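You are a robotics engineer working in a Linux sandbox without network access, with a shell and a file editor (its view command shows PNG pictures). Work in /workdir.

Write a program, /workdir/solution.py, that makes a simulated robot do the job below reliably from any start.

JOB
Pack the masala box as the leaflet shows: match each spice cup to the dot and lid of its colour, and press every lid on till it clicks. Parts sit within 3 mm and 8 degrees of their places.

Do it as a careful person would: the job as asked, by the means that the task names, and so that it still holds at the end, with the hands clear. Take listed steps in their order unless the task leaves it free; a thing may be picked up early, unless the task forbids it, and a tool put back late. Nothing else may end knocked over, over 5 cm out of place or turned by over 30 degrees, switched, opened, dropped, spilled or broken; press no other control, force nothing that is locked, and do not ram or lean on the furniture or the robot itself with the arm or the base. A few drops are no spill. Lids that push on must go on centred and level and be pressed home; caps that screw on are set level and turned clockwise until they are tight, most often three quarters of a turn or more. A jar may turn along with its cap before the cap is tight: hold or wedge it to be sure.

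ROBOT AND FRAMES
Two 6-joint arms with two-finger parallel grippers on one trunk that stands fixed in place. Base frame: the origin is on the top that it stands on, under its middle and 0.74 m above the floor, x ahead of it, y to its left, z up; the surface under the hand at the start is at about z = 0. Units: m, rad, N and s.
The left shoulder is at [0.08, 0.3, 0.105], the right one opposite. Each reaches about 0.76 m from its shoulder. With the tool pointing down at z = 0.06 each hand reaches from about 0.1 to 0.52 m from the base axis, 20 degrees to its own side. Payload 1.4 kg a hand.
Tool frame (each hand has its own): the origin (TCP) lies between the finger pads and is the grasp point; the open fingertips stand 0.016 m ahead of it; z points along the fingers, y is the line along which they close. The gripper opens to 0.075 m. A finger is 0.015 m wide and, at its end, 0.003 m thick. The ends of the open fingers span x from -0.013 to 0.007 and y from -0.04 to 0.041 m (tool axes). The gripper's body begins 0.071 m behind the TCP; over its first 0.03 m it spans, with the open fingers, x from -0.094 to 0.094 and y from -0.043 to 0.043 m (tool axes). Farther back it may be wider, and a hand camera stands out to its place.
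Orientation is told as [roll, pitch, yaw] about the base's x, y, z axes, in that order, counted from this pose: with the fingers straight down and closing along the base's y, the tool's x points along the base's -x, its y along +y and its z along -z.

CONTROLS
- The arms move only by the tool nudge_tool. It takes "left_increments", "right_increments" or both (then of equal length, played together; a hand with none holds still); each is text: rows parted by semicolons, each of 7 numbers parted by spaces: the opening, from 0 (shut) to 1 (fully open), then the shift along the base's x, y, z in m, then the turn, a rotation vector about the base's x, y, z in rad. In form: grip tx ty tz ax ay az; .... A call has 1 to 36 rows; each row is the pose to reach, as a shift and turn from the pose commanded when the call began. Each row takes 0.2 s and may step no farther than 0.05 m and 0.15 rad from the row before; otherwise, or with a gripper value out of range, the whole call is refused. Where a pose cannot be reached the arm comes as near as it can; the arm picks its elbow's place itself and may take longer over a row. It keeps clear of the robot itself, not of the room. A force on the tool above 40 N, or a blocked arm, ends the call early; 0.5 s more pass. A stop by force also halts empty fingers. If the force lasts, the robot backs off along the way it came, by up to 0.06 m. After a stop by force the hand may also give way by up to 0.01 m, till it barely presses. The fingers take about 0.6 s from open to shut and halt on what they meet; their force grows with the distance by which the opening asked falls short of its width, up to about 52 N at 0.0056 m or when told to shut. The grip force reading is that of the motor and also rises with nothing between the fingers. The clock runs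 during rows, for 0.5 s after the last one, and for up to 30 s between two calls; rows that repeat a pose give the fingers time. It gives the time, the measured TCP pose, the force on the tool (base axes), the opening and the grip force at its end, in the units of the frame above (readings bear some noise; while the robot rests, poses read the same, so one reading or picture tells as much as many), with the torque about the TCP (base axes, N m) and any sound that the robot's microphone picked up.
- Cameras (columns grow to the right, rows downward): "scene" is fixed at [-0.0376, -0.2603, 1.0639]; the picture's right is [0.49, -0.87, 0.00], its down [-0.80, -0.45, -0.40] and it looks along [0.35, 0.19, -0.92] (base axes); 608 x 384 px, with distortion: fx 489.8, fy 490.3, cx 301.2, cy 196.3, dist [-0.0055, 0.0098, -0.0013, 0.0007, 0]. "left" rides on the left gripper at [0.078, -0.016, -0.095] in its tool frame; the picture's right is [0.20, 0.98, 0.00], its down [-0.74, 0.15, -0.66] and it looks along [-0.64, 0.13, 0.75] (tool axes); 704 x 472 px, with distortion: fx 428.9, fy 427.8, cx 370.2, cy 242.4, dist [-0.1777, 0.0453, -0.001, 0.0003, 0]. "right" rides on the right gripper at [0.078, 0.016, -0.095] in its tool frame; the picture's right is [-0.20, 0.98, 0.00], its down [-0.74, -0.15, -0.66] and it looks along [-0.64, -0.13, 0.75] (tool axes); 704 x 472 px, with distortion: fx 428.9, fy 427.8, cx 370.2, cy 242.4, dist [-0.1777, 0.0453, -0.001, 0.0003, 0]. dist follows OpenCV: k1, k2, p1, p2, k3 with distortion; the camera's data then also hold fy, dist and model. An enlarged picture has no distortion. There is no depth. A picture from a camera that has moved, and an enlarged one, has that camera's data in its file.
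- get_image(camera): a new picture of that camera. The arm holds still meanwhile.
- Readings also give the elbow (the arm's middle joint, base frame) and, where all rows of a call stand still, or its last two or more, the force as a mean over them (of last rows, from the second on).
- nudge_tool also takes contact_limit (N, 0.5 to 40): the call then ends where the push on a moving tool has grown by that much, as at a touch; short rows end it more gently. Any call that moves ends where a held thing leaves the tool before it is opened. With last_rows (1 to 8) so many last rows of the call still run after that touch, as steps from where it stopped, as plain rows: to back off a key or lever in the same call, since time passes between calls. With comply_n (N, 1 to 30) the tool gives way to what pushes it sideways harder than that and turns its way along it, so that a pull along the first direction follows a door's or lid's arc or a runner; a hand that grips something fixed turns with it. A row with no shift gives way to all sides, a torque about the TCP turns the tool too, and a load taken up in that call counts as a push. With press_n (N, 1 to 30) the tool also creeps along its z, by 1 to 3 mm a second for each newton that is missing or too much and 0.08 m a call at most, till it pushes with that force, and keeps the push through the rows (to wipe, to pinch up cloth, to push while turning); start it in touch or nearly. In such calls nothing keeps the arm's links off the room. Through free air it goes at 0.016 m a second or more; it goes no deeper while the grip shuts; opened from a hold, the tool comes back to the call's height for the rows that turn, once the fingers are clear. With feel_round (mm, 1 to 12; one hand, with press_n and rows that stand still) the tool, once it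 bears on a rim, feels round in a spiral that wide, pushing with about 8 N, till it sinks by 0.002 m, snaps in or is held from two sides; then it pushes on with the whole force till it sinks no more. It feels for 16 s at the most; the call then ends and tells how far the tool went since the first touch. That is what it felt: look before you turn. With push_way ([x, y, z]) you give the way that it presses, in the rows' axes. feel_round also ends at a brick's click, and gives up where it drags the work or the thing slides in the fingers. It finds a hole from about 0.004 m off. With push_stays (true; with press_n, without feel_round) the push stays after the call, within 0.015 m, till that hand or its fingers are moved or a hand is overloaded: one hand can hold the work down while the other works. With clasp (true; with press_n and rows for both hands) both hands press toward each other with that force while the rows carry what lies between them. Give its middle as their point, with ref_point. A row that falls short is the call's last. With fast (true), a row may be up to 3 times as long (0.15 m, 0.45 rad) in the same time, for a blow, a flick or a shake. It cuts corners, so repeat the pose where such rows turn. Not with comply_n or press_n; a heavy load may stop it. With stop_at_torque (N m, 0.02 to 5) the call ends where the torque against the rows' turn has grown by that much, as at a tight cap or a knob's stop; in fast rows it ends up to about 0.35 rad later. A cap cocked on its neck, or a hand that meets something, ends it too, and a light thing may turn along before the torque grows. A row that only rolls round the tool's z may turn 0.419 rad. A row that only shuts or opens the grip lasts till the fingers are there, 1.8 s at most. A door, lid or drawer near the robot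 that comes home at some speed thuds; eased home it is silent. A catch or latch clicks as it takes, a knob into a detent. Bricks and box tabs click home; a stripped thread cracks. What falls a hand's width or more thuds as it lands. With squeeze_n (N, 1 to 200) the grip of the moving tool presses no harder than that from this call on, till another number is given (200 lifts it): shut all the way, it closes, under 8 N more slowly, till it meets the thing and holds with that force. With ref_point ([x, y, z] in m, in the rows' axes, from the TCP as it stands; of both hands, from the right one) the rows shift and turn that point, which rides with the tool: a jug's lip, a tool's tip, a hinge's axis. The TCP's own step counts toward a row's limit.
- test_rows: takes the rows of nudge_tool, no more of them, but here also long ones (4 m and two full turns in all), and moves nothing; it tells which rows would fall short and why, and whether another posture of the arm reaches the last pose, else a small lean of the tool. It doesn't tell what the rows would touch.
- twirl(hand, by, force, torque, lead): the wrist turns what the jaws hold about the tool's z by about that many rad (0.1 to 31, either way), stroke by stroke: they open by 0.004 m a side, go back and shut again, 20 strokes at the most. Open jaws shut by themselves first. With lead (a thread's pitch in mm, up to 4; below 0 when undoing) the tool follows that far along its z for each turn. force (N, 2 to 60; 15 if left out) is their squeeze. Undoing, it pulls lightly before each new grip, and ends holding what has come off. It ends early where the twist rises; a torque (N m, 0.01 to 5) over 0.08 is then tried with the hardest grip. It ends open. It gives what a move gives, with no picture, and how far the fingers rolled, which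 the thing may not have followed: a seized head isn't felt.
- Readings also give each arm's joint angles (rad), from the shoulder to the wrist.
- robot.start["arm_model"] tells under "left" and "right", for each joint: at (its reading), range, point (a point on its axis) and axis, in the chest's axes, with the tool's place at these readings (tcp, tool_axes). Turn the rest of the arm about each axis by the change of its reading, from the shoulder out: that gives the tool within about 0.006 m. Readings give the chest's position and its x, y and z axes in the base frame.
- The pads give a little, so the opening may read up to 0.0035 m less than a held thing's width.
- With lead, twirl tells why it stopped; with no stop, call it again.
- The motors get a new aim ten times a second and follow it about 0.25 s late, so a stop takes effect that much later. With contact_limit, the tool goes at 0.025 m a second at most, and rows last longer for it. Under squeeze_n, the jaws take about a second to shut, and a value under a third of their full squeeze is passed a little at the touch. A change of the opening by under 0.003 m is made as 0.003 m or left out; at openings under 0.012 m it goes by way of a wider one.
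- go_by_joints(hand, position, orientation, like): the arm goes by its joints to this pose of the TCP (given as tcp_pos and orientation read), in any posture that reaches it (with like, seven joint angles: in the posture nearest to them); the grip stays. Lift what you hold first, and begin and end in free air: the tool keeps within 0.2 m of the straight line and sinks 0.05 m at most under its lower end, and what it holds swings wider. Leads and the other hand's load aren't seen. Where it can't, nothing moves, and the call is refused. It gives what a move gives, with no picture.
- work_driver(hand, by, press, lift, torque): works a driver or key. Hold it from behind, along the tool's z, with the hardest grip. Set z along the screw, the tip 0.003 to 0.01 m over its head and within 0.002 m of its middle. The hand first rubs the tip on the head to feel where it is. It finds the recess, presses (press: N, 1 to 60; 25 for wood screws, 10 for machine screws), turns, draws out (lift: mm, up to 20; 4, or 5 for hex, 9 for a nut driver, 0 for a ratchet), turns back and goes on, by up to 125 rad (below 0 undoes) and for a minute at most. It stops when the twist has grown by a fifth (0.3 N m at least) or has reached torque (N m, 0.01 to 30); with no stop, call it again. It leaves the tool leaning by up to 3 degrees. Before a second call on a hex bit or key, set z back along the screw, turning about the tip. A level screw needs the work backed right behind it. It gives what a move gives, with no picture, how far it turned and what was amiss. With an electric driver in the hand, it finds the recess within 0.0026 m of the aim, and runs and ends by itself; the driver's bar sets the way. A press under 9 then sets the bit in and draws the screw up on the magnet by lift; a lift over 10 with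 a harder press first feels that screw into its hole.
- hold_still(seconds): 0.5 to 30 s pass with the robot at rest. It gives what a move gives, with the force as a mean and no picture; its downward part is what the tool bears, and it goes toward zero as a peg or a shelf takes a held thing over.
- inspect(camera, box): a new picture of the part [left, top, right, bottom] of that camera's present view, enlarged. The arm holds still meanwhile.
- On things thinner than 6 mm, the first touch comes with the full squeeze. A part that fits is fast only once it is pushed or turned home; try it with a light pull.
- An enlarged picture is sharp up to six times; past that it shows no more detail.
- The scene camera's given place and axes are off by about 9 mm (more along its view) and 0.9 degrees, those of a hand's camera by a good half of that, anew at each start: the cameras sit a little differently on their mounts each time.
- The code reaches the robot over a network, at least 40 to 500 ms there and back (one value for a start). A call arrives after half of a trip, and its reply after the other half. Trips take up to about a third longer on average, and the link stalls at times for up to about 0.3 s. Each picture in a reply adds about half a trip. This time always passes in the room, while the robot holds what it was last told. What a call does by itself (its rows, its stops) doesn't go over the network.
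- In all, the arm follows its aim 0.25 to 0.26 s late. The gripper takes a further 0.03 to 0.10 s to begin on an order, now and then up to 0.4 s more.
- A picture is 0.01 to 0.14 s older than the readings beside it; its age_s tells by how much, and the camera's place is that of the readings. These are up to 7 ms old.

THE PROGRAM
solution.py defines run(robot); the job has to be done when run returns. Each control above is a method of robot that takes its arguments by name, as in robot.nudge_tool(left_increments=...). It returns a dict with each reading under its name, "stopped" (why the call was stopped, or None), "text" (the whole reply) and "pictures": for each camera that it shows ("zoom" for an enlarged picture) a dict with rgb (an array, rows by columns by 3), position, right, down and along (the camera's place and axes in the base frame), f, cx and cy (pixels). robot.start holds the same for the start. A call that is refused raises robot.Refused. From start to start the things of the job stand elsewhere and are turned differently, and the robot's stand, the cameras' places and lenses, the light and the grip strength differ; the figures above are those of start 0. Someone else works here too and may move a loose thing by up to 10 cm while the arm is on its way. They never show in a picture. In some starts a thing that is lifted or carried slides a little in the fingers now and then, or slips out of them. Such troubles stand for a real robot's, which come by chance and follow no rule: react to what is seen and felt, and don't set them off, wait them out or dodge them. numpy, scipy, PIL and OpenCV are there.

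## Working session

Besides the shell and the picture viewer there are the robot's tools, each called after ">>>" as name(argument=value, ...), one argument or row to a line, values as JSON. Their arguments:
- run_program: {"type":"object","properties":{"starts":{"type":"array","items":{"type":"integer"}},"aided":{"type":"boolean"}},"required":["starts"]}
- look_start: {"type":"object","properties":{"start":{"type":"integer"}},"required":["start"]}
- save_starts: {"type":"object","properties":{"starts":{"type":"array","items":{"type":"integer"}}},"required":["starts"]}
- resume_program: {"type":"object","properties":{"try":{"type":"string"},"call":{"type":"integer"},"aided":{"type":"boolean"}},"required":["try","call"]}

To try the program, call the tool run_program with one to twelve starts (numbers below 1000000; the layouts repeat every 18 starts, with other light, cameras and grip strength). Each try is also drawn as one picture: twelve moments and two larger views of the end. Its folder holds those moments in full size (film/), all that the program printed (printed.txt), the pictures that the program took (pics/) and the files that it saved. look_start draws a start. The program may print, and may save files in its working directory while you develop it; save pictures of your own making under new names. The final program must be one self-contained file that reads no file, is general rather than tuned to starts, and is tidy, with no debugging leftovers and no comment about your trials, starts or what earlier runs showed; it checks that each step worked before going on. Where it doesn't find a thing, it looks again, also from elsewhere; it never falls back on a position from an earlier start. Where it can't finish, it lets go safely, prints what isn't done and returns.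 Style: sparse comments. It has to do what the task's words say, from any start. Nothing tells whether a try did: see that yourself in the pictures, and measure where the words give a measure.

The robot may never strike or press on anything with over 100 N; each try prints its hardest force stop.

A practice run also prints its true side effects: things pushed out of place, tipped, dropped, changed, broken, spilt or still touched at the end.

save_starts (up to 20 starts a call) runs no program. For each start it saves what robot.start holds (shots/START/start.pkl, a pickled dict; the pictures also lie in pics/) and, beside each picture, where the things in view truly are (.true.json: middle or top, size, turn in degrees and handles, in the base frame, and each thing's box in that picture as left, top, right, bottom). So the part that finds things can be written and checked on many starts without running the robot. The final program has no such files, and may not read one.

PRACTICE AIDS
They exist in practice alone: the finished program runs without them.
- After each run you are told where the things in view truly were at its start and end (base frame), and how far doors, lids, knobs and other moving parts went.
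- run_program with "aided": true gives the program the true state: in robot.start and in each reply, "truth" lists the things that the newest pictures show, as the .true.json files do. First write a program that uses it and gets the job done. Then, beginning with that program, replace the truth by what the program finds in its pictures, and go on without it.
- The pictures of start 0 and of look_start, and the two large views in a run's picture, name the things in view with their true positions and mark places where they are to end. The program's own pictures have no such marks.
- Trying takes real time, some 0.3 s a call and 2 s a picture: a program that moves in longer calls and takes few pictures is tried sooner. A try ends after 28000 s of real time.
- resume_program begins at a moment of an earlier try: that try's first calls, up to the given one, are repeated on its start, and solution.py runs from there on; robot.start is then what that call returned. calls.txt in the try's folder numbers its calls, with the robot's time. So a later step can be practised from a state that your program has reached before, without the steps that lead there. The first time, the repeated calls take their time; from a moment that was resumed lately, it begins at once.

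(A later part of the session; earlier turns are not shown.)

```bash
cd /workdir; cat src/g_world.py src/j_scout.py
```

```text
# ---------------------------------------------------------------- what is known of the table

PARTS = [(kind, colour) for kind in ('cup', 'lid') for colour in COLOURS] + [('cover', None), ('spoon', None)]
MIDDLE = {'cup': 0.018, 'jar': 0.018, 'lid': 0.0046, 'cover': 0.035, 'spoon': 0.05}
Sighting = namedtuple('Sighting', 'name T proof sharpness')


def body_of(name):
    return joined(shape_of('spoon'), shape_of('stub')) if name[0] == 'spoon' else shape_of(*name)


def middle_of(name, T):
    return apply(T, MIDDLE[name[0]] * UP)


def overlap(a, b):
    reach = [shape_of(s.name[0]).drums[0].radius for s in (a, b)]
    return norm((middle_of(a.name, a.T) - middle_of(b.name, b.T))[:2]) < max(reach) + 0.2 * min(reach)


class World:
    def __init__(self, box):
        self.box = box
        self.fixed = fixtures(box)
        self.low, self.high = box[:2, 3] - [0.35, 0.55], box[:2, 3] + [0.2, 0.55]
        self.surveyed = False
        self.packed, self.closed, self.play = set(), set(), {}
        self.sightings = []
        self.loose, self.last_seen, self.handled = {}, {}, set()
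        self.cells = grid(*[np.arange(a, b, 0.005) for a, b in zip(self.low, self.high)])
        self.ground = 0.0

    def solids(self, without=None):
        loose = [solids(body_of(name), T) for name, T in self.loose.items() if name != without]
        inside = [solids(shape_of(*name), self.goal(name)) for name in self.packed if name != without]
        return np.vstack([self.fixed, solids(shape_of('box'), self.box), *loose, *inside])

    def obstacles(self, without=None):
        return np.vstack([self.solids(without), slab(0.005 if self.surveyed else TALLEST)])

    def goal(self, name, box=None):
        play = self.play.get(name[1], 0) if name[0] == 'lid' else 0
        return (self.box if box is None else box) @ shift(*place_of(name) + play)

    def see_play(self, view, box, others):
        """Notes how far each open cup stands from the middle of its seat."""
        for name in self.packed:
            if name[0] == 'cup' and ('lid', name[1]) not in self.packed:
                seat = self.goal(name, box)
                found = fit(view, shape_of(*name), seat, 0.003, (0.002, 0.002, 0.0003),
                            others=np.vstack([self.solids(name), others]))
                if found.seen > 0.65 and found.quality > 0.45:
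                    self.play[name[1]] = np.clip((inv(seat) @ found.T)[:3, 3], -0.002, 0.002) * [1, 1, 0]

    def leads(self, view):
        """Names and places that are worth a fit in this picture; a part that was handled may lie in or on the box."""
        area = (self.low, self.high)
        found = [((kind, c), p) for c in COLOURS if ('lid', c) not in self.packed for p in spots(view, c, *area)
                 for kind in (['jar'] if c in self.closed else ['cup', 'lid'])]
        found += [(('cover', None), p) for p in cover_spots(view, *area)]
        found += [(('spoon', None), np.r_[p[:2], BOARD + MIDDLE['spoon']]) for p in spoon_spots(view, *area)]
        for name, p in found:
            for foot in (0, 0.008, 0.04) if name in self.handled else (0,):
                q = view.level(p, BOARD + foot + MIDDLE[name[0]])
                if name not in self.packed and (norm(q[:2] - self.box[:2, 3]) < 0.11) == (foot > 0):
                    yield name, q

    def credible(self, name, f):
        """Whether a fit is good and leaves the part clear of what else is there."""
        point, middle = np.zeros((1, 4)), shift(*middle_of(name, f.T))
        if name[1] and norm((middle - self.box)[:2, 3]) < 0.1:
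            inside = [solids(shape_of(*other), self.goal(other)) for other in self.packed]
            if f.proof < 0.2 or clearance(point, middle, np.vstack([NOTHING, *inside])) < -0.005:
                return False
        good = f.quality > (0.3 if name[0] == 'spoon' else 0.42) and f.seen > 0.35
        return good and clearance(point, middle, self.fixed[1:]) > 0.005

    def observe(self, view, reach, wanted=None):
        """Fits the loose parts within reach of a camera and updates the sightings; returns the wanted part's fit."""
        def in_range(p):
            return norm(p - view.eye) < reach and view.sees(p[None])[0] and not hidden(p[None], view.eye, self.fixed, 0)

        old = [s for s in self.sightings if in_range(middle_of(s.name, s.T))]
        tasks = [(s.name, middle_of(s.name, s.T), s) for s in old]
        for name, p in self.leads(view):
            if in_range(p) and not any(name == other and norm(p - q) < 0.02 for other, q, _ in tasks):
                tasks.append((name, p, None))
        self.sightings = [s for s in self.sightings if not any(s is o for o in old)]
        S, fits = self.solids(), []
        for name, p, before in tasks:
            others = S[norm(S[:, :2] - p[:2]) > (0.07 if name[0] == 'cover' else 0.035)]
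            f = match(view, name, p, others, before and before.T)
            new = Sighting(name, f.T, f.proof, f.proof / norm(p - view.eye) ** 2)
            good = self.credible(name, f)
            if good and name == wanted:
                fits.append(f)
            if before and good and overlap(new, before):
                faded = before._replace(sharpness=0.7 * before.sharpness)
                sharper = max(new, faded, key=lambda s: s.sharpness)
                self.sightings.append(sharper._replace(proof=0.7 * before.proof + new.proof))
                continue
            if good:
                self.sightings.append(new)
            if before and outline(view, body_of(name), before.T, others).seen < 0.7:
                self.sightings.append(before)
        self.resolve()
        self.map_ground(view)
        fits = [f for f in fits if wanted in self.loose and norm((f.T - self.loose[wanted])[:3, 3]) < 0.02]
        return max(fits, key=lambda f: f.proof, default=None)

    def resolve(self):
        """Of sightings that exclude each other, the best proven one counts."""
        chosen = []
        for s in sorted(self.sightings, key=lambda s: -s.proof):
            if s.name not in self.packed and not any(s.name == c.name or overlap(s, c) for c in chosen):
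                chosen.append(s)
        self.loose = {s.name: s.T for s in chosen}
        self.last_seen.update({name: T[:3, 3] for name, T in self.loose.items()})

    def forget(self, name):
        gone = Sighting(name, self.loose[name], 0, 0) if name in self.loose else None
        self.sightings = [s for s in self.sightings if s.name != name and not (gone and overlap(s, gone))]
        self.resolve()

    def expect(self, name, T):
        self.forget(name)
        self.sightings.append(Sighting(name, T, 1.0, 0.0))
        self.resolve()

    def pack(self, name):
        self.forget(name)
        self.packed |= {('cup', name[1]), ('lid', name[1])} if name[0] == 'jar' else {name}

    def unpack(self, name):
        """Counts a cup or jar as loose again, about where it belongs."""
        self.packed.discard(('cup', name[1]))
        if name[0] == 'jar':
            self.closed.add(name[1])
            self.forget(('lid', name[1]))
        self.handled.add(name)
        self.expect(name, self.goal(name))

    def map_ground(self, view):
        """Notes where the bare board and the bare table show."""
        maps = [top_view(view, [view.odds[k]], self.low, self.high, z, 0.005)[0][0] for k, z in SURFACES]
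        self.ground = np.maximum(self.ground, maps)

    def still_free(self, view, spot, name, others):
        """Whether a part's spot looks bare; if not, it is struck off the map."""
        radius = shape_of(*name).drums[0].radius
        pts = spot[:3, 3] + radius * np.array([p for p in grid(*[np.linspace(-1, 1, 13)] * 2, [0]) if norm(p) <= 1])
        pts = pts[view.sees(pts) & ~hidden(pts, view.eye, np.vstack([self.solids(), others]), 0.004)]
        if len(pts) < 10 or sample(view.odds[len(PAINTS):].max(0), view.project(pts)).mean() > 0.6:
            return True
        self.ground[:, (norm(self.cells - spot[:2, 3]) < radius).reshape(self.ground.shape[1:])] = 0
        return False

    def free_spots(self, name):
        """Level places where a part can stand with room around it."""
        radius, S = shape_of(name[0]).drums[0].radius, self.solids(name)
        S = S[(S[:, 8] > 0.006) & (S[:, 5] > 0.5)]
        room = (norm(self.cells[:, None] - S[:, :2]) - S[:, 6]).min(1) - radius
        found = []
        for seen, (_, z) in zip(self.ground, SURFACES):
            ok = (cv2.filter2D(seen, -1, disc(radius + 0.012, 0.005)).ravel() > 0.9) & (room > 0.012)
            found.append(np.c_[self.cells[ok], np.full(ok.sum(), z), room[ok]])
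        return np.vstack(found)


# ---------------------------------------------------------------- getting to know the table

Shot = namedtuple('Shot', 'arm joints tool fit')
ANYWHERE = np.array([[0.15, -0.5], [0.65, 0.5]])


def on_board(T):
    return pose(rz(np.arctan2(T[1, 0], T[0, 0])), [*T[:2, 3], BOARD])


def spot_box(view, low, high, packed=(), others=NOTHING):
    """The box's fit, searched for over an area."""
    score, T = find_box(view, low, high, packed)
    if score < 2:
        return Fit(T)
    if norm(T[:3, 3] - view.eye) > 0.6:
        return fit(view, box_shape(packed), T, 0.02, (0.01, 0.01, 0.003), (3, 2, 1.5, 1.2), others)
    return fit(view, box_shape(packed), T, 0.1, 0.02, (8, 6, 4, 3, 2, 1.5, 1.2), others)


def calibrate(arms, shots, box):
    """Fits the arms' models and the box's pose to all pictures of the box; returns that pose and the shots that agree."""
    noise = np.diag(np.repeat([0.001, 0.0004], 3) ** 2)
    weights = [np.linalg.inv(np.linalg.cholesky(np.linalg.inv(s.fit.info + np.eye(6)) + noise)) for s in shots]

    def unpack(x):
        models = {arm: Model(arm.hand, Model.MEAN + Model.SPREAD * y) for arm, y in zip(arms, x[3:].reshape(2, -1))}
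        return moved(box, 0.01 * np.r_[0, 0, x[:3], 0]), models

    def misfit(x):
        T, models = unpack(x)
        gaps = [w @ between(s.fit.T, s.tool @ inv(models[s.arm].tool(s.joints)) @ T) for s, w in zip(shots, weights)]
        return np.r_[np.ravel(gaps), x[3:]]

    result = least_squares(misfit, np.zeros(3 + 2 * len(Model.MEAN)), loss='soft_l1', f_scale=2)
    box, models = unpack(result.x)
    for arm in arms:
        arm.model = models[arm]
    return box, [s for k, s in enumerate(shots) if abs(result.fun[6 * k:6 * k + 6]).max() < 8]


class Scout:
    def __init__(self, robot):
        self.link = Link(robot)
        self.arms = [Arm(self.link, hand) for hand in SIDE]
        self.out = set(self.arms)
        self.world = None
        self.search = None

    def obstacles(self):
        return self.world.obstacles() if self.world else slab(TALLEST)

    def clear(self, keep=None):
        """Takes the hands, all but one, to their resting places."""
        for arm in self.arms:
            if arm in self.out and arm is not keep:
                arm.travel(arm.rest_pose(), self.obstacles())
        self.out = {keep}

    def look(self, arm, T):
        """A picture from this pose, or None if there is no way to it."""
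        if T is None:
            return None
        self.clear(arm)
        arm.opening = OPEN
        way = arm.way_to(T, self.obstacles())
        if way is None:
            return None
        arm.follow(way)
        return arm.snap()

    def viewpoint(self, target, distance, slant, turn=0.0):
        """The hand that best shows a target, and its pose."""
        found = {arm: arm.viewpoint(np.asarray(target), self.obstacles(), distance, slant, turn) for arm in self.arms}
        arm = min(self.arms, key=lambda arm: found[arm][0] + 0.3 * (arm not in self.out))
        return arm, found[arm][1]

    def tour(self, count, near=None):
        """Hands and poses that show the table between them, the surroundings of a point first."""
        world = self.world
        xs, ys = (np.arange(a, b, 0.02) for a, b in zip(world.low, world.high))
        cells = grid(xs, ys, [0.03])
        off = abs(cells[:, :2] - world.box[:2, 3] - BOARD_MIDDLE) - BOARD_HALF
        interest = ramp(off.max(1), 0.1, 0.0) ** 2 * (norm(cells[:, :2] - world.box[:2, 3]) > 0.1)
        if near is not None:
            interest += 6 * np.exp(-0.5 * (norm(cells[:, :2] - near[:2]) / 0.08) ** 2)
        options = [arm.outlooks(cells.reshape(len(xs), -1, 3), self.obstacles()) for arm in self.arms]
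        arms = [arm for arm, (poses, _) in zip(self.arms, options) for _ in poses]
        poses, shown = (np.concatenate(column) for column in zip(*options))
        stops = []
        for _ in range(count):
            k = np.argmax(shown @ interest)
            stops.append((arms[k], poses[k]))
            interest *= 1 - 0.9 * shown[k]
            shown[norm(poses[:, :3, 3] - poses[k, :3, 3]) < 0.06] *= 0.5
        return stops

    def box_pictures(self):
        if self.world is None:
            yield View(self.link.robot.start['pictures']['scene'])
        self.clear()
        yield View(self.link.picture('scene'))
        for y in (-0.1, 0.1, 0.3, -0.3):
            yield self.look(*self.viewpoint([0.4, y, BOARD], 0.33, 0.6))

    def search_box(self, packed=()):
        for view in filter(None, self.box_pictures()):
            classify(view, find_grey([view]))
            found = spot_box(view, *ANYWHERE, packed)
            if found.quality > 0.45 and found.seen > 0.6:
                return on_board(found.T)
        raise Mishap('the box is not to be seen')

    def survey(self):
        """Calibrates both hands on the box and takes stock of the parts."""
        for arm in self.arms:
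            arm.model = Model(arm.hand)
        self.world = world = World(self.search_box())
        shots, photos = [], {}
        for arm in sorted(self.arms, key=lambda arm: SIDE[arm.hand] * world.box[1, 3]):
            stops = [arm.viewpoint(world.box[:3, 3], self.obstacles(), 0.23, 0.6, turn)[1] for turn in (-1.2, 0, 1.2)]
            photos[arm] = [view.photo for T in stops if (view := self.look(arm, T))]
            shots = self.learn(arm, photos[arm], shots)
        stops = self.tour(24)
        for arm, T in sorted(stops[:8], key=lambda stop: (stop[0] not in self.out, abs(stop[1][1, 3]))):
            if view := self.look(arm, T):
                photos[arm].append(view.photo)
        for arm in self.arms:
            shots = self.learn(arm, photos[arm], shots)
        world.fixed = fixtures(world.box)
        for arm in self.arms:
            for photo in photos[arm]:
                world.observe(arm.develop(photo), 0.5)
        self.search = stops[8:]
        for name in PARTS:
            self.find(name)
        world.surveyed = True

    def learn(self, arm, photos, shots):
        """Calibrates a hand's camera and arm from its photos, and returns the shots with its own renewed."""
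        if len(photos) < 2:
            raise Mishap('a hand has no view of the box')
        views = [View(photo.picture) for photo in photos[:4]]
        arm.mount, arm.grey = find_mount(arm.hand, views), find_grey(views)
        centre = self.world.box[:2, 3]
        fits = [spot_box(arm.develop(photo), centre - 0.08, centre + 0.08) for photo in photos]
        mine = [Shot(arm, photo.joints, arm.model.tool(photo.joints), f) for photo, f in zip(photos, fits)
                if f.quality > 0.5 and f.seen > 0.5]
        self.world.box, shots = calibrate(self.arms, [s for s in shots if s.arm is not arm] + mine, self.world.box)
        if sum(s.arm is arm for s in shots) < 2:
            raise Mishap('the pictures of the box do not agree')
        return shots

    def see_box(self, view, others=NOTHING):
        """The box's pose as this picture shows it, or None."""
        world, shape = self.world, box_shape(self.world.packed)
        others = np.vstack([others, *(solids(body_of(name), T) for name, T in world.loose.items())])

        def better(old, T):
            new = fit(view, shape, T, (0.004, 0.004, 0.012), (0.003, 0.003, 0.0015), others=others)
            return new if new.seen > 0.07 and new.quality > old.quality else old

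        found = better(Fit(world.box), world.box)
        if found.quality < 0.42:
            found = better(found, slide_match(view, shape, world.box, 0.02, others)[1])
        if found.quality < 0.33:
            wide = spot_box(view, world.box[:2, 3] - 0.13, world.box[:2, 3] + 0.13, world.packed, others)
            found = better(found, on_board(wide.T))
        for _ in range(2):
            if norm((found.T - world.box)[:2, 3]) > 0.0015:
                found = better(found, on_board(found.T))
        if found.quality < 0.28 or found.quality < 0.5 - found.seen:
            return None
        world.box = on_board(found.T)
        world.see_play(view, found.T, others)
        return found.T

    def find_box_again(self):
        for turn in (0, 0.8, -0.8):
            view = self.look(*self.viewpoint(self.world.box[:3, 3] + 0.02 * UP, 0.26, 0.5, turn))
            if view and self.see_box(view) is not None:
                return view
            if turn > 0:
                self.world.box = self.search_box(self.world.packed)
        raise Mishap('the box is not to be seen')

    def find(self, name):
        """Looks for a part whose place isn't known: where it was last, then all over. A search that has
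        turned up a false lead goes on where it left off."""
        world, last = self.world, self.world.last_seen.get(name)
        if name not in world.loose and self.search is None:
            self.search = [] if last is None else [self.viewpoint(last, 0.26, 0.45, turn) for turn in (0, 0.8, -0.8)]
            self.search += self.tour(16, last)
        while name not in world.loose and self.search:
            view = self.look(*self.search.pop(0))
            if view:
                world.observe(view, 0.5, name)
        return name in world.loose
```

```bash
cd /workdir; cat src/c_parts.py src/e_find.py; cat dev/mkresume.py; cat dev/trace.py
```

```text
# ---------------------------------------------------------------- the parts

COLOURS = ['yellow', 'red', 'green', 'white', 'black', 'blue', 'orange']
SEATS = {c: 0.063 * np.array([np.cos(a), np.sin(a), 0]) + [0, 0, 0.004]
         for c, a in zip(COLOURS[1:], np.radians([-90, -30, 30, 90, 150, 210]))}
SEATS['yellow'] = np.array([0, 0, 0.004])
PAINTS = COLOURS + ['teak']
HOLDER = np.array([0, -0.121, 0.028])
LID_ON_CUP = np.array([0, 0, 0.029])
BOARD, TALLEST = 0.012, 0.106
BOARD_MIDDLE, BOARD_HALF = np.array([-0.05, 0.0]), np.array([0.16, 0.4])

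# All measures are from a part's foot. A Drum is an upright cylinder. A Ring is an edge that shows in pictures: the
# 'far' or 'near' half or 'all' of a level circle, a 'hole', the 'flanks' of a cylinder, or an upright 'oval'.
# A circle's height is the radius to which that edge is rounded.
Drum = namedtuple('Drum', 'radius bottom top hollow centre opaque', defaults=(False, (0.0, 0.0), True))
Ring = namedtuple('Ring', 'form radius z colour trust height centre', defaults=(None, 1.0, 0.0, (0.0, 0.0)))
Shape = namedtuple('Shape', 'drums rings')


def shape_of(kind, colour=None):
    """A jar is a cup with its lid on, the cover is the glass lid, and the stub is what the spoon first stands in."""
    if kind == 'jar':
        return joined(shape_of('cup', colour), shape_of('lid', colour), LID_ON_CUP)
    if kind == 'cup':
        return Shape([Drum(0.026, 0, 0.036, True)],
                     [Ring('far', 0.02575, 0.036, colour), Ring('near', 0.025, 0.036),
                      Ring('near', 0.022, 0.004, colour, 0.3, 0.004), Ring('flanks', 0.026, 0.004, colour, 1.0, 0.031),
                      Ring('far', 0.0245, 0.021, None, 0.05)])
    if kind == 'lid':
        return Shape([Drum(0.029, 0, 0.0092), Drum(0.007, 0.0092, 0.026)],
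                     [Ring('far', 0.0291, 0.0092, colour), Ring('near', 0.0292, 0.0092),
                      Ring('near', 0.0289, -0.0005, colour, 0.5), Ring('flanks', 0.029, 0, colour, 1.0, 0.009),
                      Ring('all', 0.0062, 0.026, None, 0.2), Ring('near', 0.0066, 0.0093, None, 0.3),
                      Ring('flanks', 0.007, 0.01, None, 0.5, 0.015)])
    if kind == 'cover':
        return Shape([Drum(0.103, 0, 0.011, True), Drum(0.0995, 0.011, 0.0335, True), Drum(0.0135, 0.0335, 0.0595),
                      Drum(0.0865, 0.031, 0.034, True), Drum(0.0995, 0.031, 0.0335, opaque=False)],
                     [Ring('hole', 0.0856, 0.0341, 'white'), Ring('near', 0.0995, 0.0293, None, 0.2),
                      Ring('far', 0.0972, 0.0342, 'white', 0.5), Ring('near', 0.10275, 0.0105, None, 0.3),
                      Ring('flanks', 0.0135, 0.037, 'black', 2.0, 0.02), Ring('far', 0.012, 0.0593, 'black', 2.0)])
    if kind == 'spoon':
        return Shape([Drum(0.0038, 0, 0.0663), Drum(0.0125, 0.062, 0.094, opaque=False)],
                     [Ring('flanks', 0.0039, 0.003, 'teak', 1.0, 0.058), Ring('near', 0.0032, 0, 'teak', 2.0),
                      Ring('near', 0.0038, 0.0663, None, 2.0),
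                      Ring('oval', 0.0128, 0.0778, 'teak', 1.0, 0.0162, (-0.0011, 0.0))])
    if kind == 'stub':
        return Shape([Drum(0.0137, 0, 0.023)],
                     [Ring('far', 0.0137, 0.023, 'teak'), Ring('near', 0.0137, 0.023), Ring('near', 0.0137, 0, 'teak'),
                      Ring('near', 0.0057, 0.023, None, 2.0), Ring('flanks', 0.0137, 0, 'teak', 1.0, 0.023)])
    if kind == 'holder':
        return Shape([Drum(0.008, 0, HOLDER[2])],
                     [Ring('all', 0.008, HOLDER[2], None, 3.0), Ring('hole', 0.0056, HOLDER[2], None, 3.0)])
    return joined(Shape([Drum(0.1, 0, 0.04, True)],
                        [Ring('far', 0.0995, 0.04, None, 0.5), Ring('near', 0.0985, 0.0396, None, 0.2)]),
                  shape_of('holder'), HOLDER * [1, 1, 0])


def joined(shape, other, p=(0, 0, 0)):
    """A shape with another one added at p."""
    drums = [d._replace(bottom=d.bottom + p[2], top=d.top + p[2], centre=np.add(d.centre, p[:2])) for d in other.drums]
    rings = [r._replace(z=r.z + p[2], centre=np.add(r.centre, p[:2])) for r in other.rings]
    return Shape(shape.drums + drums, shape.rings + rings)


def box_shape(packed=()):
    """The box with the parts that are in it."""
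    shape = shape_of('box')
    for colour, seat in SEATS.items():
        if ('cup', colour) not in packed:
            shape = joined(shape, Shape([], [Ring('all', 0.0199, 0, colour)]), seat)
    for name in sorted(packed, key=str):
        if name[0] != 'spoon':
            shape = joined(shape, shape_of(*name), place_of(name))
    return shape


def place_of(name):
    """Where a part's foot belongs, in the box's axes."""
    kind, colour = name
    if colour:
        return SEATS[colour] + LID_ON_CUP * (kind == 'lid')
    return np.array([0, 0, 0.031]) if kind == 'cover' else HOLDER * [1, 1, 0] + SEATS['yellow']


def solids(shape, T):
    """Rows of origin, axis, radius, bottom, top, hollow, opaque."""
    return np.array([[*apply(T, [*d.centre, 0]), *T[:3, 2], d.radius, d.bottom, d.top, d.hollow, d.opaque]
                     for d in shape.drums])


def hidden(pts, eye, S, grow):
    """Which points the solids hide from the eye."""
    S = S[S[:, 10] > 0]
    rel, d = pts[:, None] - S[:, :3], eye - pts
    pz, dz = (rel * S[:, 3:6]).sum(-1), d @ S[:, 3:6].T + 1e-12
    a = np.maximum((d * d).sum(-1)[:, None] - dz ** 2, 1e-12)
    b = (rel * d[:, None]).sum(-1) - pz * dz
    disc = b * b - a * ((rel * rel).sum(-1) - pz ** 2 - (S[:, 6] + grow) ** 2)
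    root = np.sqrt(np.maximum(disc, 0))
    t0, t1 = (-b - root) / a, (-b + root) / a
    u0, u1 = (S[:, 7] - grow - pz) / dz, (S[:, 8] + grow - pz) / dz
    lo, hi = np.maximum(np.minimum(u0, u1), 0), np.minimum(np.maximum(u0, u1), 1)
    wall = ((t0 > lo) & (t0 < hi)) | ((t1 > lo) & (t1 < hi))
    return ((disc > 0) & np.where(S[:, 9] > 0, wall, np.maximum(t0, lo) < np.minimum(t1, hi))).any(1)


# ---------------------------------------------------------------- finding things

Outline = namedtuple('Outline', 'pts px normal colour trust seen')
Fit = namedtuple('Fit', 'T quality seen proof info', defaults=(0.0, 0.0, 0.0, None))
NOTHING = np.zeros((0, 11))
GREY, WOOD, TABLE = np.array([[0.04, 0.11], [0.24, 0.28], [-0.11, 0.11]])
SURFACES = [(len(PAINTS), BOARD), (len(PAINTS) + 1, 0.0)]


def ramp(x, zero, one):
    return np.clip((x - zero) / (one - zero), 0, 1)


def find_grey(views):
    """A camera's colour cast, from the wood of the board."""
    ratios = np.vstack([v.tones[::4, ::4, 1:].reshape(-1, 2) for v in views])
    wood = GREY + WOOD
    for width in (0.1, 0.07, 0.05, 0.04):
        w = np.exp(-0.5 * (norm(ratios - wood) / width) ** 2) + 1e-12
        wood = w @ ratios / w.sum()
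    return wood - WOOD


def classify(view, grey):
    """Per pixel, the odds of each part colour and of bare board or table."""
    light, ratios = view.tones[..., 0], view.tones[..., 1:] - np.float32(grey)
    strength = np.hypot(ratios[..., 0], ratios[..., 1])
    hue = np.degrees(np.arctan2(ratios[..., 1], ratios[..., 0]))

    def vivid(middle, width, weak, full):
        return ramp(abs((hue - middle + 180) % 360 - 180), width + 6, width - 6) * ramp(strength, weak, full)

    def near(centre, radius):
        return ramp(np.hypot(ratios[..., 0] - centre[0], ratios[..., 1] - centre[1]), 1.3 * radius, 0.7 * radius)

    bare = [near(WOOD, 0.11), near(TABLE, 0.08)]
    ground = np.maximum(*bare) * (1 - view.hand_mask)
    sums = cv2.resize(np.dstack([ground * light, ground]), None, fx=0.125, fy=0.125, interpolation=cv2.INTER_AREA)
    sums = cv2.GaussianBlur(sums, (0, 0), 6) + 0.1 * sums.mean((0, 1)) + 1e-4 * np.array([np.median(light), 1])
    light = light - cv2.resize(sums[..., 0] / sums[..., 1], tuple(view.size))
    ground = ground * ramp(light, -0.7, -0.45)
    plain = ramp(strength, 0.4, 0.27) * (1 - ground)
    odds = {'yellow': vivid(83, 15, 0.3, 0.55), 'orange': vivid(50, 17, 0.45, 0.62), 'red': vivid(4, 22, 0.2, 0.4),
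            'green': vivid(132, 32, 0.25, 0.42), 'blue': vivid(235, 45, 0.12, 0.28),
            'teak': vivid(49, 13, 0.4, 0.52) * ramp(strength, 0.95, 0.78),
            'white': plain * ramp(light, -0.35, 0.0), 'black': plain * ramp(light, -0.1, -0.4)}
    view.odds = np.array([odds[c] for c in PAINTS] + [np.minimum(b, ground) for b in bare], np.float32)


def outline(view, shape, T, others=NOTHING, spacing=5.0):
    """A shape's edge points that are in sight, with their pixels, outward normals and inner colours."""
    eye = apply(inv(T), view.eye)
    rows = []
    for ring in shape.rings:
        centre = np.array([*ring.centre, ring.z])
        to_eye = eye - centre
        density = view.f[0] / max(norm(to_eye), 0.05) / spacing
        a = np.linspace(0, 2 * np.pi, int(np.clip(6.3 * ring.radius * density, 12, 240)), endpoint=False)
        if ring.form == 'flanks':
            off = norm(to_eye[:2])
            count = int(ring.height * density * off / norm(to_eye)) if off > ring.radius else 0
            turn = np.arccos(min(1.0, ring.radius / max(off, 1e-9)))
            out = np.repeat([rz(s * turn) @ unit(to_eye * [1, 1, 0]) for s in (1, -1)], count, 0)
            rise = np.tile(np.linspace(0, ring.height, count + 2)[1:-1], 2)
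            pts, along = centre + ring.radius * out + rise[:, None] * UP, UP + 0 * out
        elif ring.form == 'oval':
            out, size = np.c_[0 * a, np.cos(a), np.sin(a)], np.array([0, ring.radius, ring.height])
            pts, along = centre + size * out, unit(size * np.cross([1, 0, 0], out))
        else:
            out = np.c_[np.cos(a), np.sin(a), 0 * a]
            if ring.form in ('near', 'far'):
                out = out[(out @ to_eye > ring.radius) == (ring.form == 'near')]
            grazed = unit(to_eye[2] * out - (out @ to_eye - ring.radius)[:, None] * UP)
            pts, along = centre + ring.radius * out + ring.height * grazed, np.cross(UP, out)
            out = -out if ring.form == 'hole' else out
        colour = -1 if ring.colour is None else PAINTS.index(ring.colour)
        rows.append((pts, along, out, np.full(len(pts), colour), np.full(len(pts), ring.trust)))
    pts, along, out, colour, trust = (np.concatenate(column) for column in zip(*rows))
    pts, along, out = apply(T, pts), along @ T[:3, :3].T, out @ T[:3, :3].T
    own = ~hidden(pts, view.eye, solids(shape, T), -0.0012)
    ok = own & view.sees(pts) & ~hidden(pts, view.eye, others, 0.001)
    pts, px = pts[ok], view.project(pts[ok])
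    normal = unit((view.project(pts + 1e-4 * along[ok]) - px)[:, ::-1] * [1, -1])
    normal *= np.sign(((view.project(pts + 1e-4 * out[ok]) - px) * normal).sum(1))[:, None]
    return Outline(pts, px, normal, colour[ok], trust[ok], ok.sum() / max(own.sum(), 1))


def fit(view, shape, T, turn, slide, sigmas=(4, 3, 2, 1.5, 1.2), others=NOTHING, axes=np.eye(3)):
    """Fits a shape's edges; turn (rad) and slide (m) say how far it may be from T, about and along these axes."""
    prior = np.kron(np.eye(2), axes) / np.r_[np.broadcast_to(turn, 3), np.broadcast_to(slide, 3)]
    expected, prior = T, prior @ prior.T
    for sigma in sigmas:
        line = outline(view, shape, T, others)
        if len(line.pts) < 12:
            return Fit(T)
        gap, weight = find_edges(view, line.px, line.normal, sigma, line.colour)
        G = ((view.project(line.pts + 1e-5 * np.eye(3)[:, None]) - line.px) * line.normal).sum(-1).T / 1e-5
        J, x, off = np.c_[np.cross(line.pts - T[:3, 3], G), G], np.zeros(6), between(expected, T)
        for _ in range(5):
            w = line.trust * weight / (1 + ((gap - J @ x) / (0.5 * sigma)) ** 2) / sigma ** 2
            info = J.T @ (J * w[:, None])
            x = np.linalg.solve(info + prior, J.T @ (w * gap) - prior @ off)
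        T = moved(T, x)
    support = weight * np.exp(-((gap - J @ x) / (1.5 / line.trust ** 0.25)) ** 2)
    proof = (support - 0.3).sum() * norm(T[:3, 3] - view.eye) / view.f[0] / 0.03
    return Fit(T, float(np.average(support, weights=line.trust)), line.seen, float(proof), info)


def slide_match(view, shape, T, reach, others=NOTHING):
    """Slides a shape across the picture, at its own height, to where its colours and edges fit best."""
    line = outline(view, shape, T, others, 8.0)
    if len(line.pts) < 10:
        return 0.0, T
    mid, step = line.pts.mean(0), max(0.002, reach / 10)
    moves = grid(*[np.arange(-reach, reach + 1e-6, step)] * 2, [0])
    px = line.px + (view.project(mid + moves) - view.project(mid))[:, None]
    across = line.normal * max(1.5, 0.7 * step * view.f[0] / norm(mid - view.eye))
    change = norm(sample(view.tones, px + across) - sample(view.tones, px - across))
    score = change / (change + 0.3)
    for index in set(line.colour) - {-1}:
        m = line.colour == index
        inner, outer = (sample(view.odds[index], px[:, m] + s * 1.5 * across[m]) for s in (-1, 1))
        score[:, m] = 0.5 * score[:, m] * (1 + inner) + 0.5 * (inner - outer)
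    score = np.average(score, 1, np.sqrt(line.trust))
    return float(score.max()), shift(*moves[score.argmax()]) @ T


def match_small(view, shape, p, others, guess=None):
    """The best pose of a cup or lid that shows near p, standing or leaning."""
    half = shift(0, 0, shape.drums[0].top / 2)

    def refine(T):
        return fit(view, shape, T, 0.15, (0.01, 0.01, 0.003), others=others)

    def merit(f):
        return f.proof - 0.1 * tilt(f.T) if f.seen else -9

    leans = [np.eye(3)] + [rot(0.37 * np.array([np.cos(a), np.sin(a), 0])) for a in np.arange(8) * np.pi / 4]
    tries = [slide_match(view, shape, pose(R, p) @ inv(half), 0.025, others) for R in leans]
    tries = tries[:1] + sorted(tries[1:], key=lambda t: -t[0])[:2]
    if guess is not None:
        tries.append(slide_match(view, shape, guess, 0.006, others))
    best = max([refine(T) for score, T in tries if score > 0.3], key=merit, default=Fit(shift(*p)))
    if best.quality > 0.3:
        nod = unit(np.cross(UP, p - view.eye))
        again = [moved(best.T @ half, np.r_[a * nod, 0, 0, 0]) @ inv(half) for a in (-0.16, 0.16)]
        best = max([best] + [refine(slide_match(view, shape, T, 0.004, others)[1]) for T in again], key=merit)
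    return best


def top_view(view, maps, low, high, z, step):
    """Maps laid onto a level plane, with the plane's points; zero where out of sight."""
    xs, ys = np.arange(low[0], high[0], step), np.arange(low[1], high[1], step)
    pts = grid(xs, ys, [z]).reshape(len(xs), len(ys), 3)
    px, ok = view.project(pts), view.sees(pts)
    return [sample(m, px) * ok for m in maps], pts


def spots(view, colour, low, high):
    """Places where a colour gathers over about a cup's width."""
    (flat,), pts = top_view(view, [view.odds[COLOURS.index(colour)]], low, high, 0.027, 0.004)
    blob = cv2.GaussianBlur(flat, (0, 0), 4.5) - 0.8 * cv2.GaussianBlur(flat, (0, 0), 12)
    peaks = (blob == cv2.dilate(blob, np.ones((9, 9)))) & (blob > 0.12)
    return pts[peaks][np.argsort(-blob[peaks])][:6]


def find_box(view, low, high, packed=()):
    """How many of the seats' colours show in their pattern, and the box's pose."""
    step, vivid = 0.004, [c for c in COLOURS if c != 'white']
    maps = {}
    for colour in vivid:
        z = BOARD + (0.04 if ('cup', colour) in packed else 0.004)
        (flat,), pts = top_view(view, [view.odds[PAINTS.index(colour)]], low - 0.07, high + 0.07, z, step)
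        maps[colour] = np.minimum(cv2.GaussianBlur(flat, (0, 0), 2.5) - 0.5 * cv2.GaussianBlur(flat, (0, 0), 8), 0.6)
    best = (0.0, np.eye(4))
    for yaw in np.radians(np.arange(0, 360, 6)):
        score = 0
        for colour in vivid:
            dx, dy, _ = rz(yaw) @ SEATS[colour] / step
            score = score + cv2.warpAffine(maps[colour], np.float32([[1, 0, -dy], [0, 1, -dx]]), flat.shape[::-1])
        if score.max() / 0.6 > best[0]:
            best = (score.max() / 0.6, pose(rz(yaw), [*pts.reshape(-1, 3)[score.argmax(), :2], BOARD]))
    return best


def disc(radius, step, inner=0.0):
    n = int(radius / step) + 1
    r = norm(grid(*[np.arange(-n, n + 1)] * 2)).reshape(2 * n + 1, -1) * step
    kernel = ((r <= radius) & (r >= inner)).astype(np.float32)
    return kernel / kernel.sum()


def cover_spots(view, low, high):
    """Places with a black knob in the middle of a bright band."""
    step, white, black = 0.004, view.odds[PAINTS.index('white')], view.odds[PAINTS.index('black')]
    (band,), pts = top_view(view, [white], low - 0.1, high + 0.1, BOARD + 0.035, step)
    (knob,), _ = top_view(view, [black], low - 0.1, high + 0.1, BOARD + 0.047, step)
    score = (cv2.filter2D(band, -1, disc(0.101, step, 0.088)) - 0.5 * cv2.filter2D(band, -1, disc(0.125, step, 0.11))
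             + 0.3 * (cv2.filter2D(knob, -1, disc(0.014, step)) - cv2.filter2D(knob, -1, disc(0.045, step, 0.03))))
    peaks = (score == cv2.dilate(score, np.ones((9, 9)))) & (score > 0.15)
    peaks &= ((pts[..., :2] > low) & (pts[..., :2] < high - [0.07, 0])).all(-1) & view.sees(pts)
    return pts[peaks][np.argsort(-score[peaks])][:3]


def match_cover(view, p, others=NOTHING):
    shape, half = shape_of('cover'), shift(0, 0, 0.035)
    leans = [np.eye(3)] + [rot(0.1 * np.array([np.cos(a), np.sin(a), 0])) for a in np.arange(6) * np.pi / 3]
    tries = [slide_match(view, shape, pose(R, [p[0], p[1], BOARD + 0.035 - k * 0.003]) @ inv(half), 0.016, others)
             for k, R in zip([0] + [1] * 6, leans)]
    fits = [fit(view, shape, T, 0.05, (0.01, 0.01, 0.003), (5, 4, 3, 2, 1.5, 1.2), others)
            for _, T in sorted(tries, key=lambda t: -t[0])[:3]]
    return max(fits, key=lambda f: f.proof)


def spoon_spots(view, low, high):
    """Places where the spoon's wood shows along a thin upright."""
    teak = view.odds[PAINTS.index('teak')]
    score = 0
    for z, width in ((0.011, 3.0), (0.035, 1.2), (0.05, 1.2), (0.08, 3.0)):
        (flat,), pts = top_view(view, [teak], low, high, BOARD + z, 0.002)
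        score = score + cv2.GaussianBlur(flat, (0, 0), width) - cv2.GaussianBlur(flat, (0, 0), 4 * width)
    peaks = (score == cv2.dilate(score, np.ones((15, 15)))) & (score > 0.4)
    return pts[peaks][np.argsort(-score[peaks])][:4]


def match_spoon(view, p, others=NOTHING):
    """The spoon in its stub, with x across its bowl; it faces the robot unless it is plainly turned."""
    spoon, stub = shape_of('spoon'), shape_of('stub')

    def refine(yaw):
        T = slide_match(view, joined(spoon, stub), pose(rz(yaw), [p[0], p[1], BOARD]), 0.012, others)[1]
        T = fit(view, joined(spoon, stub), T, (0.01, 0.01, 0.002), (0.01, 0.01, 0.001), (3, 2, 1.5, 1.2), others).T
        return fit(view, spoon, T, 1e-4, 1e-5, (1.2,), np.vstack([others, solids(stub, T)]))

    fits = [refine(yaw) for yaw in np.radians([0, 30, -30, 60, -60, 90])]
    return max(fits, key=lambda f: f.proof + 0.1 * (f is fits[0]))


def match_held(view, shape, tool, T, slide, others=NOTHING):
    """A part between the pads, where it may have swung about the line of the grip, or slid by about that much."""
    pivot = shift(*apply(inv(T) @ tool, PAD))
    shape = joined(Shape([], []), shape, -pivot[:3, 3])

    def refine(start, sigmas):
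        return fit(view, shape, start, (0.02, 0.2, 0.02), (0.006, 0.001, slide), sigmas, others, tool[:3, :3])

    best = refine(T @ pivot, (6, 4, 3, 2, 1.5, 1.2))
    if best.quality < 0.5:
        ways = grid(np.arange(-0.6, 0.61, 0.1), np.arange(-0.008, 0.0081, 0.004), np.arange(-slide, 0.0151, 0.003))
        tries = [moved(T @ pivot, np.r_[a * tool[:3, 1], tool[:3, :3] @ [x, 0, z]]) for a, x, z in ways]
        scores = [slide_match(view, shape, start, 0, others)[0] for start in tries]
        fits = [best] + [refine(tries[k], (5, 4, 3, 2, 1.5, 1.2)) for k in np.argsort(scores)[-4:]]
        best = max(fits, key=lambda f: f.proof + 0.05 * (f is best))
    return best._replace(T=best.T @ inv(pivot))


def match(view, name, p, others, guess=None):
    if name[1]:
        return match_small(view, shape_of(*name), p, others, guess)
    return match_cover(view, p, others) if name[0] == 'cover' else match_spoon(view, p, others)


# mkresume.py RUN NPACKED : writes tmp/resume.py, which restores the calibration and goes on from part NPACKED
import sys,pickle,base64
L,A,box=pickle.load(open('/workdir/runs/%s/log.pkl'%sys.argv[1],'rb'))[:3]
open('/workdir/tmp/resume.py','w').write('''
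import base64 as _b
def _resume(self):
    A,box=_pickle.loads(_b.b64decode(%r))
    for arm,(h,x,m,g) in zip(self.arms,A): arm.model,arm.mount,arm.grey=Model(h,x),m,g
    self.world=w=World(box); w.packed=set(PARTS[:%d]); w.surveyed=len(w.packed)>=15
    w.last_seen[('spoon',None)]=box[:3,3]+[-.16,-.36,0]
    if not w.surveyed:
        for arm,T in sorted(self.tour(8),key=lambda s:s[0].hand):
            v=self.look(arm,T)
            if v: w.observe(v,.5)
        w.surveyed=True
Job.survey=_resume
'''%(base64.b64encode(pickle.dumps((A,box))),int(sys.argv[2])))


# dev tracing
import time as _time, pickle as _pickle, functools as _ft
np.set_printoptions(precision=1,suppress=True,linewidth=200)
_LOG=[]; _ST=[]; _NP=[0]; _J=[None]
def _mm(x): return np.round(np.asarray(x)*1e3,1)
def _clock(): return '%6.1f'%_J[0].link.reply['clock']
def _wrap(owner,name,after):
    f=getattr(owner,name) if isinstance(owner,type) else owner[name]
    def g(*a,**k):
        r=f(*a,**k); after(r,*a,**k); return r
    if isinstance(owner,type): setattr(owner,name,g)
    else: owner[name]=g
def _act(r,self,control,**k):
    _LOG.append((control,k,{a:b for a,b in r.items() if a!='pictures'}))
    h=[x for x in SIDE if x+'_increments' in k]
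    ex=[l for l in r['text'].split('\n') if not l.startswith(('left_','right_','chest','clock','stop')) and 'joints allow' not in l]
    opt={a:b for a,b in k.items() if 'increments' not in a}
    if ex or r['stopped'] or opt:
        print(_clock(),'#%d'%len(_LOG),opt,r['stopped'],ex,*([np.array(r[h[0]+'_ft_force']),'w',_mm(r[h[0]+'_width']),r[h[0]+'_grasp_force']] if h else []))
def _pic(self,camera):
    R=self.robot.get_image(camera=camera); r=R['pictures'][camera]
    _LOG.append(('get_image',camera,dict(r,rgb=None),R.get('truth'))); _NP[0]+=1
    if R.get('truth') and _NOW[0] and _NOW[0][0]=='spoon':
        print('   truth',[(t['name'],t['centre'],t['yaw'],t['tilt'],t.get('foot_top_z')) for t in R['truth'] if t['name'] in ('spice spoon','masala box')])
    return r
_wrap(Link,'act',_act); Link.picture=_pic
def _f(f): return 'q%.2f s%.2f p%.2f'%(f.quality,f.seen,f.proof)
_wrap(globals(),'calibrate',lambda r,*a:print(_clock(),'calibrate',len(a[1]),_mm(r[0][:3,3]),np.degrees(np.arctan2(r[0][1,0],r[0][0,0])).round(1),len(r[1])))
_wrap(globals(),'make_plan',lambda p,w,arms,n,sh:print(_clock(),'PLAN',n,_mm(w.loose[n][:3,3]),'t%.0f'%np.degrees(tilt(w.loose[n])),'%.1f'%p.cost,p.arm.hand,np.degrees([*p.lean,p.yaw]).round(),None if p.spot is None else _mm(p.spot[:3,3])))
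_F=[None]
def _keep(f,*a,**k): _F.append(f)
_wrap(globals(),'fit',_keep)
def _load(f,self,arm,view,*a):
    T=inv(arm.T)@f.T; g=apply(T,GRIPS[arm.load.name[0]].height*UP)-PAD
    print(_clock(),'#%d'%len(_LOG),'load',arm.load.name[0],_f(f),'pt',_mm(g),'lean',np.degrees(arm.lean),'w',_mm(arm.width))
_wrap(Job,'see_load',_load)
_sb=Scout.see_box
def _see_box(self,view,others=NOTHING):
    _ST.append(('box',len(_LOG),self.world.box,set(self.world.packed),dict(self.world.loose),others))
    old=self.world.box; del _F[:]; r=_sb(self,view,others); print(_clock(),'box',_f(max(_F,key=lambda f:f.quality)),len(_F),None if r is None else _mm(between(old,r))); return r
Scout.see_box=_see_box
def _sits(r,f,name,box):
    off=inv(box@shift(*place_of(name)))@f.T
    print(_clock(),'#%d'%len(_LOG),'SITS' if r else 'NOTSIT',name,_f(f),_mm(apply(off,.025*UP)-.025*UP),'tilt',np.degrees(rotvec(off[:3,:3])))
_wrap(globals(),'sits',_sits)
_wrap(Arm,'lower',lambda r,*a:print(_clock(),'  lowered, left',_mm(r)))
class Mishap(Mishap):
    def __init__(self,m): super().__init__(m); print(_clock(),'#%d'%len(_LOG),'MISHAP',_NOW[0],m[:70])
_NOW=[None]; _pk=Job.pack
def _pack(self,name): _NOW[0]=name; return _pk(self,name)
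Job.pack=_pack
_wrap(World,'observe',lambda f,self,v,reach,w=None:w and print(_clock(),'#%d'%len(_LOG),'observe',w,f and (_f(f),_mm(f.T[:3,3]).tolist(),round(np.degrees(tilt(f.T))))))
def _settle(r,self,T,point=np.zeros(3),within=0.0007,tries=3):
    print(_clock(),'#%d'%len(_LOG),'  settled',_mm(apply(self.T,point)-apply(T,point)),_mm(between(T,self.T)[:3]))
_wrap(Arm,'settle',_settle)
_wrap(Scout,'survey',lambda r,self:print(_clock(),'surveyed; missing',[n for n in PARTS if n not in self.world.loose],'cpu %.0f'%_time.process_time()))
import sys as _sys
_out=open('trace.txt','w'); _print=print
def print(*a):
    _print(*a,file=_out,flush=True)
    if any(k in str(x) for x in a for k in ('MISHAP','Stopped','Not done','end cpu')): _print(*a)
def run(robot):
    _J[0]=job=Job(robot)
    try: job.run()
    finally:
        print(_clock(),'end cpu %.0f pics %d calls %d packed %d'%(_time.process_time(),_NP[0],len(_LOG),len(job.world.packed) if job.world else -1))
        _pickle.dump((_LOG,[(a.hand,a.model.x,a.mount,a.grey) for a in job.arms],job.world and job.world.box,_ST),open('log.pkl','wb'))
```

```bash
cd /workdir; ls runs | tail -30; sed -n 355,412p runs/022_start213/calls.txt | cut -c1-150
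```

```text
022_start205
022_start206
022_start207
022_start208
022_start209
022_start210
022_start211
022_start212
022_start213
022_start214
023_start213
024_start213
025_start213
026_start213
027_start213
028_start213
029_start213
030_start213
030_start301
030_start302
030_start303
030_start304
030_start305
030_start306
030_start307
030_start308
030_start309
030_start310
030_start311
031_start213
355 488.1 s nudge_tool
356 488.8 s nudge_tool
357 489.6 s nudge_tool
358 492.6 s nudge_tool
359 493.6 s nudge_tool
360 496.6 s nudge_tool
361 497.5 s nudge_tool
362 498.9 s nudge_tool
363 500.4 s nudge_tool
364 500.5 s get_image
365 503.2 s nudge_tool
366 503.3 s get_image
367 505.9 s nudge_tool
368 505.9 s get_image
369 508.5 s nudge_tool
370 508.6 s get_image
371 511.4 s nudge_tool
372 512.5 s nudge_tool
373 513.7 s nudge_tool
374 515.4 s nudge_tool
375 515.5 s get_image
376 520.2 s nudge_tool
377 521.4 s nudge_tool
378 525.0 s nudge_tool
379 525.1 s get_image
380 525.7 s test_rows
381 526.8 s nudge_tool
382 528.6 s nudge_tool
383 529.3 s nudge_tool
384 531.1 s nudge_tool
385 532.3 s nudge_tool
386 532.3 s get_image
387 535.0 s nudge_tool
388 535.1 s get_image
389 536.5 s nudge_tool
390 536.6 s get_image
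391 537.9 s nudge_tool
392 538.6 s nudge_tool
393 541.6 s nudge_tool
394 542.6 s nudge_tool
395 544.2 s nudge_tool
396 545.4 s nudge_tool
397 546.7 s nudge_tool
398 546.8 s get_image
399 548.0 s nudge_tool
400 548.0 s get_image
401 550.5 s nudge_tool
402 550.5 s get_image
403 554.6 s nudge_tool
404 554.7 s get_image
405 557.1 s nudge_tool
406 557.1 s get_image
407 558.7 s nudge_tool
408 558.8 s get_image
409 561.0 s nudge_tool
410 561.1 s get_image
411 565.1 s nudge_tool
412 565.2 s get_image
```

```bash
cd /workdir; ls runs/031_start213; cat runs/031_start213/calls.txt | head -5; cat runs/031_start213/trace.txt 2>/dev/null | head -60; cat tmp/resume.py | cut -c1-200
```

```text
calls.txt
film
film.png
pics
printed.txt
solution.py
1 2.6 s nudge_tool
2 5.0 s nudge_tool
3 5.1 s get_image
4 8.3 s nudge_tool
5 8.3 s get_image

import base64 as _b
def _resume(self):
    A,box=_pickle.loads(_b.b64decode(b'gASVLgQAAAAAAABdlCgojARsZWZ0lIwWbnVtcHkuX2NvcmUubXVsdGlhcnJheZSMDF9yZWNvbnN0cnVjdJSTlIwFbnVtcHmUjAduZGFycmF5lJOUSwCFlEMBYpSHlFKUKEsBSxOFlGgFjAVkdHlwZZSTlIwCZjiUi
    for arm,(h,x,m,g) in zip(self.arms,A): arm.model,arm.mount,arm.grey=Model(h,x),m,g
    self.world=w=World(box); w.packed=set(PARTS[:15]); w.surveyed=len(w.packed)>=15
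    w.last_seen[('spoon',None)]=box[:3,3]+[-.16,-.36,0]
    if not w.surveyed:
        for dx,dy in SURVEY:
            p=box[:3,3]+[dx,dy,0]; v=self.look_at(self.nearer(p),p,.33,.45)
            if v: w.observe(v,.5)
        w.surveyed=True
Job.survey=_resume
```

```bash
cd /workdir; wc -l runs/031_start213/calls.txt; cat runs/031_start213/printed.txt | head -30; tail -40 runs/031_start213/solution.py | cut -c1-200; ls -la --time-style=full-iso runs/031_start213 runs/030_start311 | head -30
```

```text
401 runs/031_start213/calls.txt
0.3 {} moved out -0.6 z -15.5 force out -13.0 z 31.2 None ['heard: snap']
      [([0.431, -0.169, 0.034], 0), ([0.376, -0.137, 0.034], 0), ([0.377, -0.138, 0.059], 1)] -> [([0.431, -0.169, 0.034], 0), ([0.377, -0.139, 0.034], 0), ([0.377, -0.14, 0.057], 0)]
0.2 {} moved out -2.7 z -13.9 force out -11.3 z 30.6 None []
      [([0.431, -0.17, 0.034], 0), ([0.377, -0.139, 0.034], 1), ([0.377, -0.14, 0.058], 1)] -> [([0.432, -0.17, 0.034], 0), ([0.377, -0.14, 0.034], 0), ([0.377, -0.14, 0.057], 0)]
0.1 {} moved out -2.6 z -12.7 force out -10.2 z 29.3 None []
      [([0.432, -0.17, 0.034], 0), ([0.378, -0.14, 0.035], 1), ([0.378, -0.14, 0.058], 2)] -> [([0.432, -0.17, 0.034], 0), ([0.378, -0.14, 0.034], 0), ([0.378, -0.14, 0.057], 0)]
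0.4 {} moved out -4.1 z -15.4 force out -11.0 z 33.7 None []
      [([0.432, -0.17, 0.034], 0), ([0.378, -0.14, 0.035], 2), ([0.378, -0.141, 0.058], 2)] -> [([0.432, -0.171, 0.034], 0), ([0.378, -0.141, 0.034], 0), ([0.378, -0.141, 0.057], 1)]
0 {'comply_n': 1} moved out -2.7 z -13.7 force out -8.2 z 25.7 None []
      [([0.432, -0.171, 0.034], 0), ([0.377, -0.139, 0.035], 3), ([0.378, -0.14, 0.059], 3)] -> [([0.432, -0.171, 0.034], 0), ([0.378, -0.141, 0.034], 0), ([0.378, -0.141, 0.057], 0)]
0 {} moved out -2.1 z -12.3 force out -7.8 z 27.5 None []
      [([0.432, -0.17, 0.034], 0), ([0.377, -0.138, 0.035], 1), ([0.377, -0.139, 0.058], 1)] -> [([0.432, -0.17, 0.034], 0), ([0.378, -0.139, 0.034], 0), ([0.378, -0.139, 0.057], 0)]
import numpy as np
def run(robot):
    def truth():
        o=[]
        for t in robot.get_image(camera='left')['truth']:
            if t['name'] in ('cumin cup','turmeric cup') or t['name'] == 'spice cup lid' and abs(t['centre'][0] - .38) < .02 and abs(t['centre'][1] + .14) < .02:
                o.append((t['centre'], t['tilt']))
        return o
    p0 = np.array(robot.start['left_tcp_pos']); last=[robot.start]
    def go(p):
        for k in range(3):
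            d = p - last[0]['left_tcp_pos']
            if np.linalg.norm(d) < 0.0006: break
            last[0] = robot.nudge_tool(left_increments='0 %f %f %f 0 0 0; 0 %f %f %f 0 0 0' % (*d/2, *d))
    out = np.array([0.32, -0.43, 0]); out /= np.linalg.norm(out)
    Z = lambda n: '; '.join(['0 0 0 0 0 0 0'] * n)
    go(p0 + [-0.003, -0.001, 0.001])
    for k, opt in [(0.3, {}), (0.2, {}), (0.1, {}), (0.4, {}), (0, dict(comply_n=1)), (0, {})]:
        a = last[0] = robot.nudge_tool(left_increments=Z(8), press_n=5, push_way=[0, 0, -1]); ta = truth()
        b = last[0] = robot.nudge_tool(left_increments=Z(12), press_n=28, push_way=list(-k * out - [0, 0, 1]), **opt)
        d = (np.array(b['left_tcp_pos']) - a['left_tcp_pos']) * 1e3; f = np.array(b['left_ft_force'])
        print(k, opt, 'moved out %.1f z %.1f' % (d @ out, d[2]), 'force out %.1f z %.1f' % (f @ out, f[2]), b['stopped'], [l for l in b['text'].splitlines() if 'heard' in l])
        print('     ', ta, '->', truth())
        go(np.array(a['left_tcp_pos']) + [0, 0, 0.002])
runs/030_start311:
total 2528
drwxr-xr-x   4 agent agent    4096 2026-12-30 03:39:26.325142361 +0000 .
drwxr-xr-x 115 agent agent    4096 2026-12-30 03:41:58.877149654 +0000 ..
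-rw-r--r--   1 agent agent   10829 1970-01-01 00:00:00.000000000 +0000 calls.txt
drwxr-xr-x   2 agent agent    4096 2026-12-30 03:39:26.281142359 +0000 film
-rw-r--r--   1 agent agent 1594047 1970-01-01 00:00:00.000000000 +0000 film.png
-rw-r--r--   1 agent agent  834178 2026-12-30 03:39:10.949648865 +0000 log.pkl
drwxr-xr-x   2 agent agent   12288 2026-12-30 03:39:09.214884280 +0000 pics
-rw-r--r--   1 agent agent     166 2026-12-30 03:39:10.945610119 +0000 printed.txt
-rw-r--r--   1 agent agent   87464 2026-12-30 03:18:58.168206463 +0000 solution.py
-rw-r--r--   1 agent agent   19294 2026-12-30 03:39:10.945610119 +0000 trace.txt

runs/031_start213:
total 1088
drwxr-xr-x   4 agent agent    4096 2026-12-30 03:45:07.185158656 +0000 .
drwxr-xr-x 115 agent agent    4096 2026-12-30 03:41:58.877149654 +0000 ..
-rw-r--r--   1 agent agent    8956 1970-01-01 00:00:00.000000000 +0000 calls.txt
drwxr-xr-x   2 agent agent    4096 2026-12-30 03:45:07.157158655 +0000 film
-rw-r--r--   1 agent agent 1074623 1970-01-01 00:00:00.000000000 +0000 film.png
drwxr-xr-x   2 agent agent    4096 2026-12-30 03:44:10.393446771 +0000 pics
-rw-r--r--   1 agent agent    1479 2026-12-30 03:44:10.401155941 +0000 printed.txt
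-rw-r--r--   1 agent agent    1510 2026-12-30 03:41:58.884299087 +0000 solution.py
```

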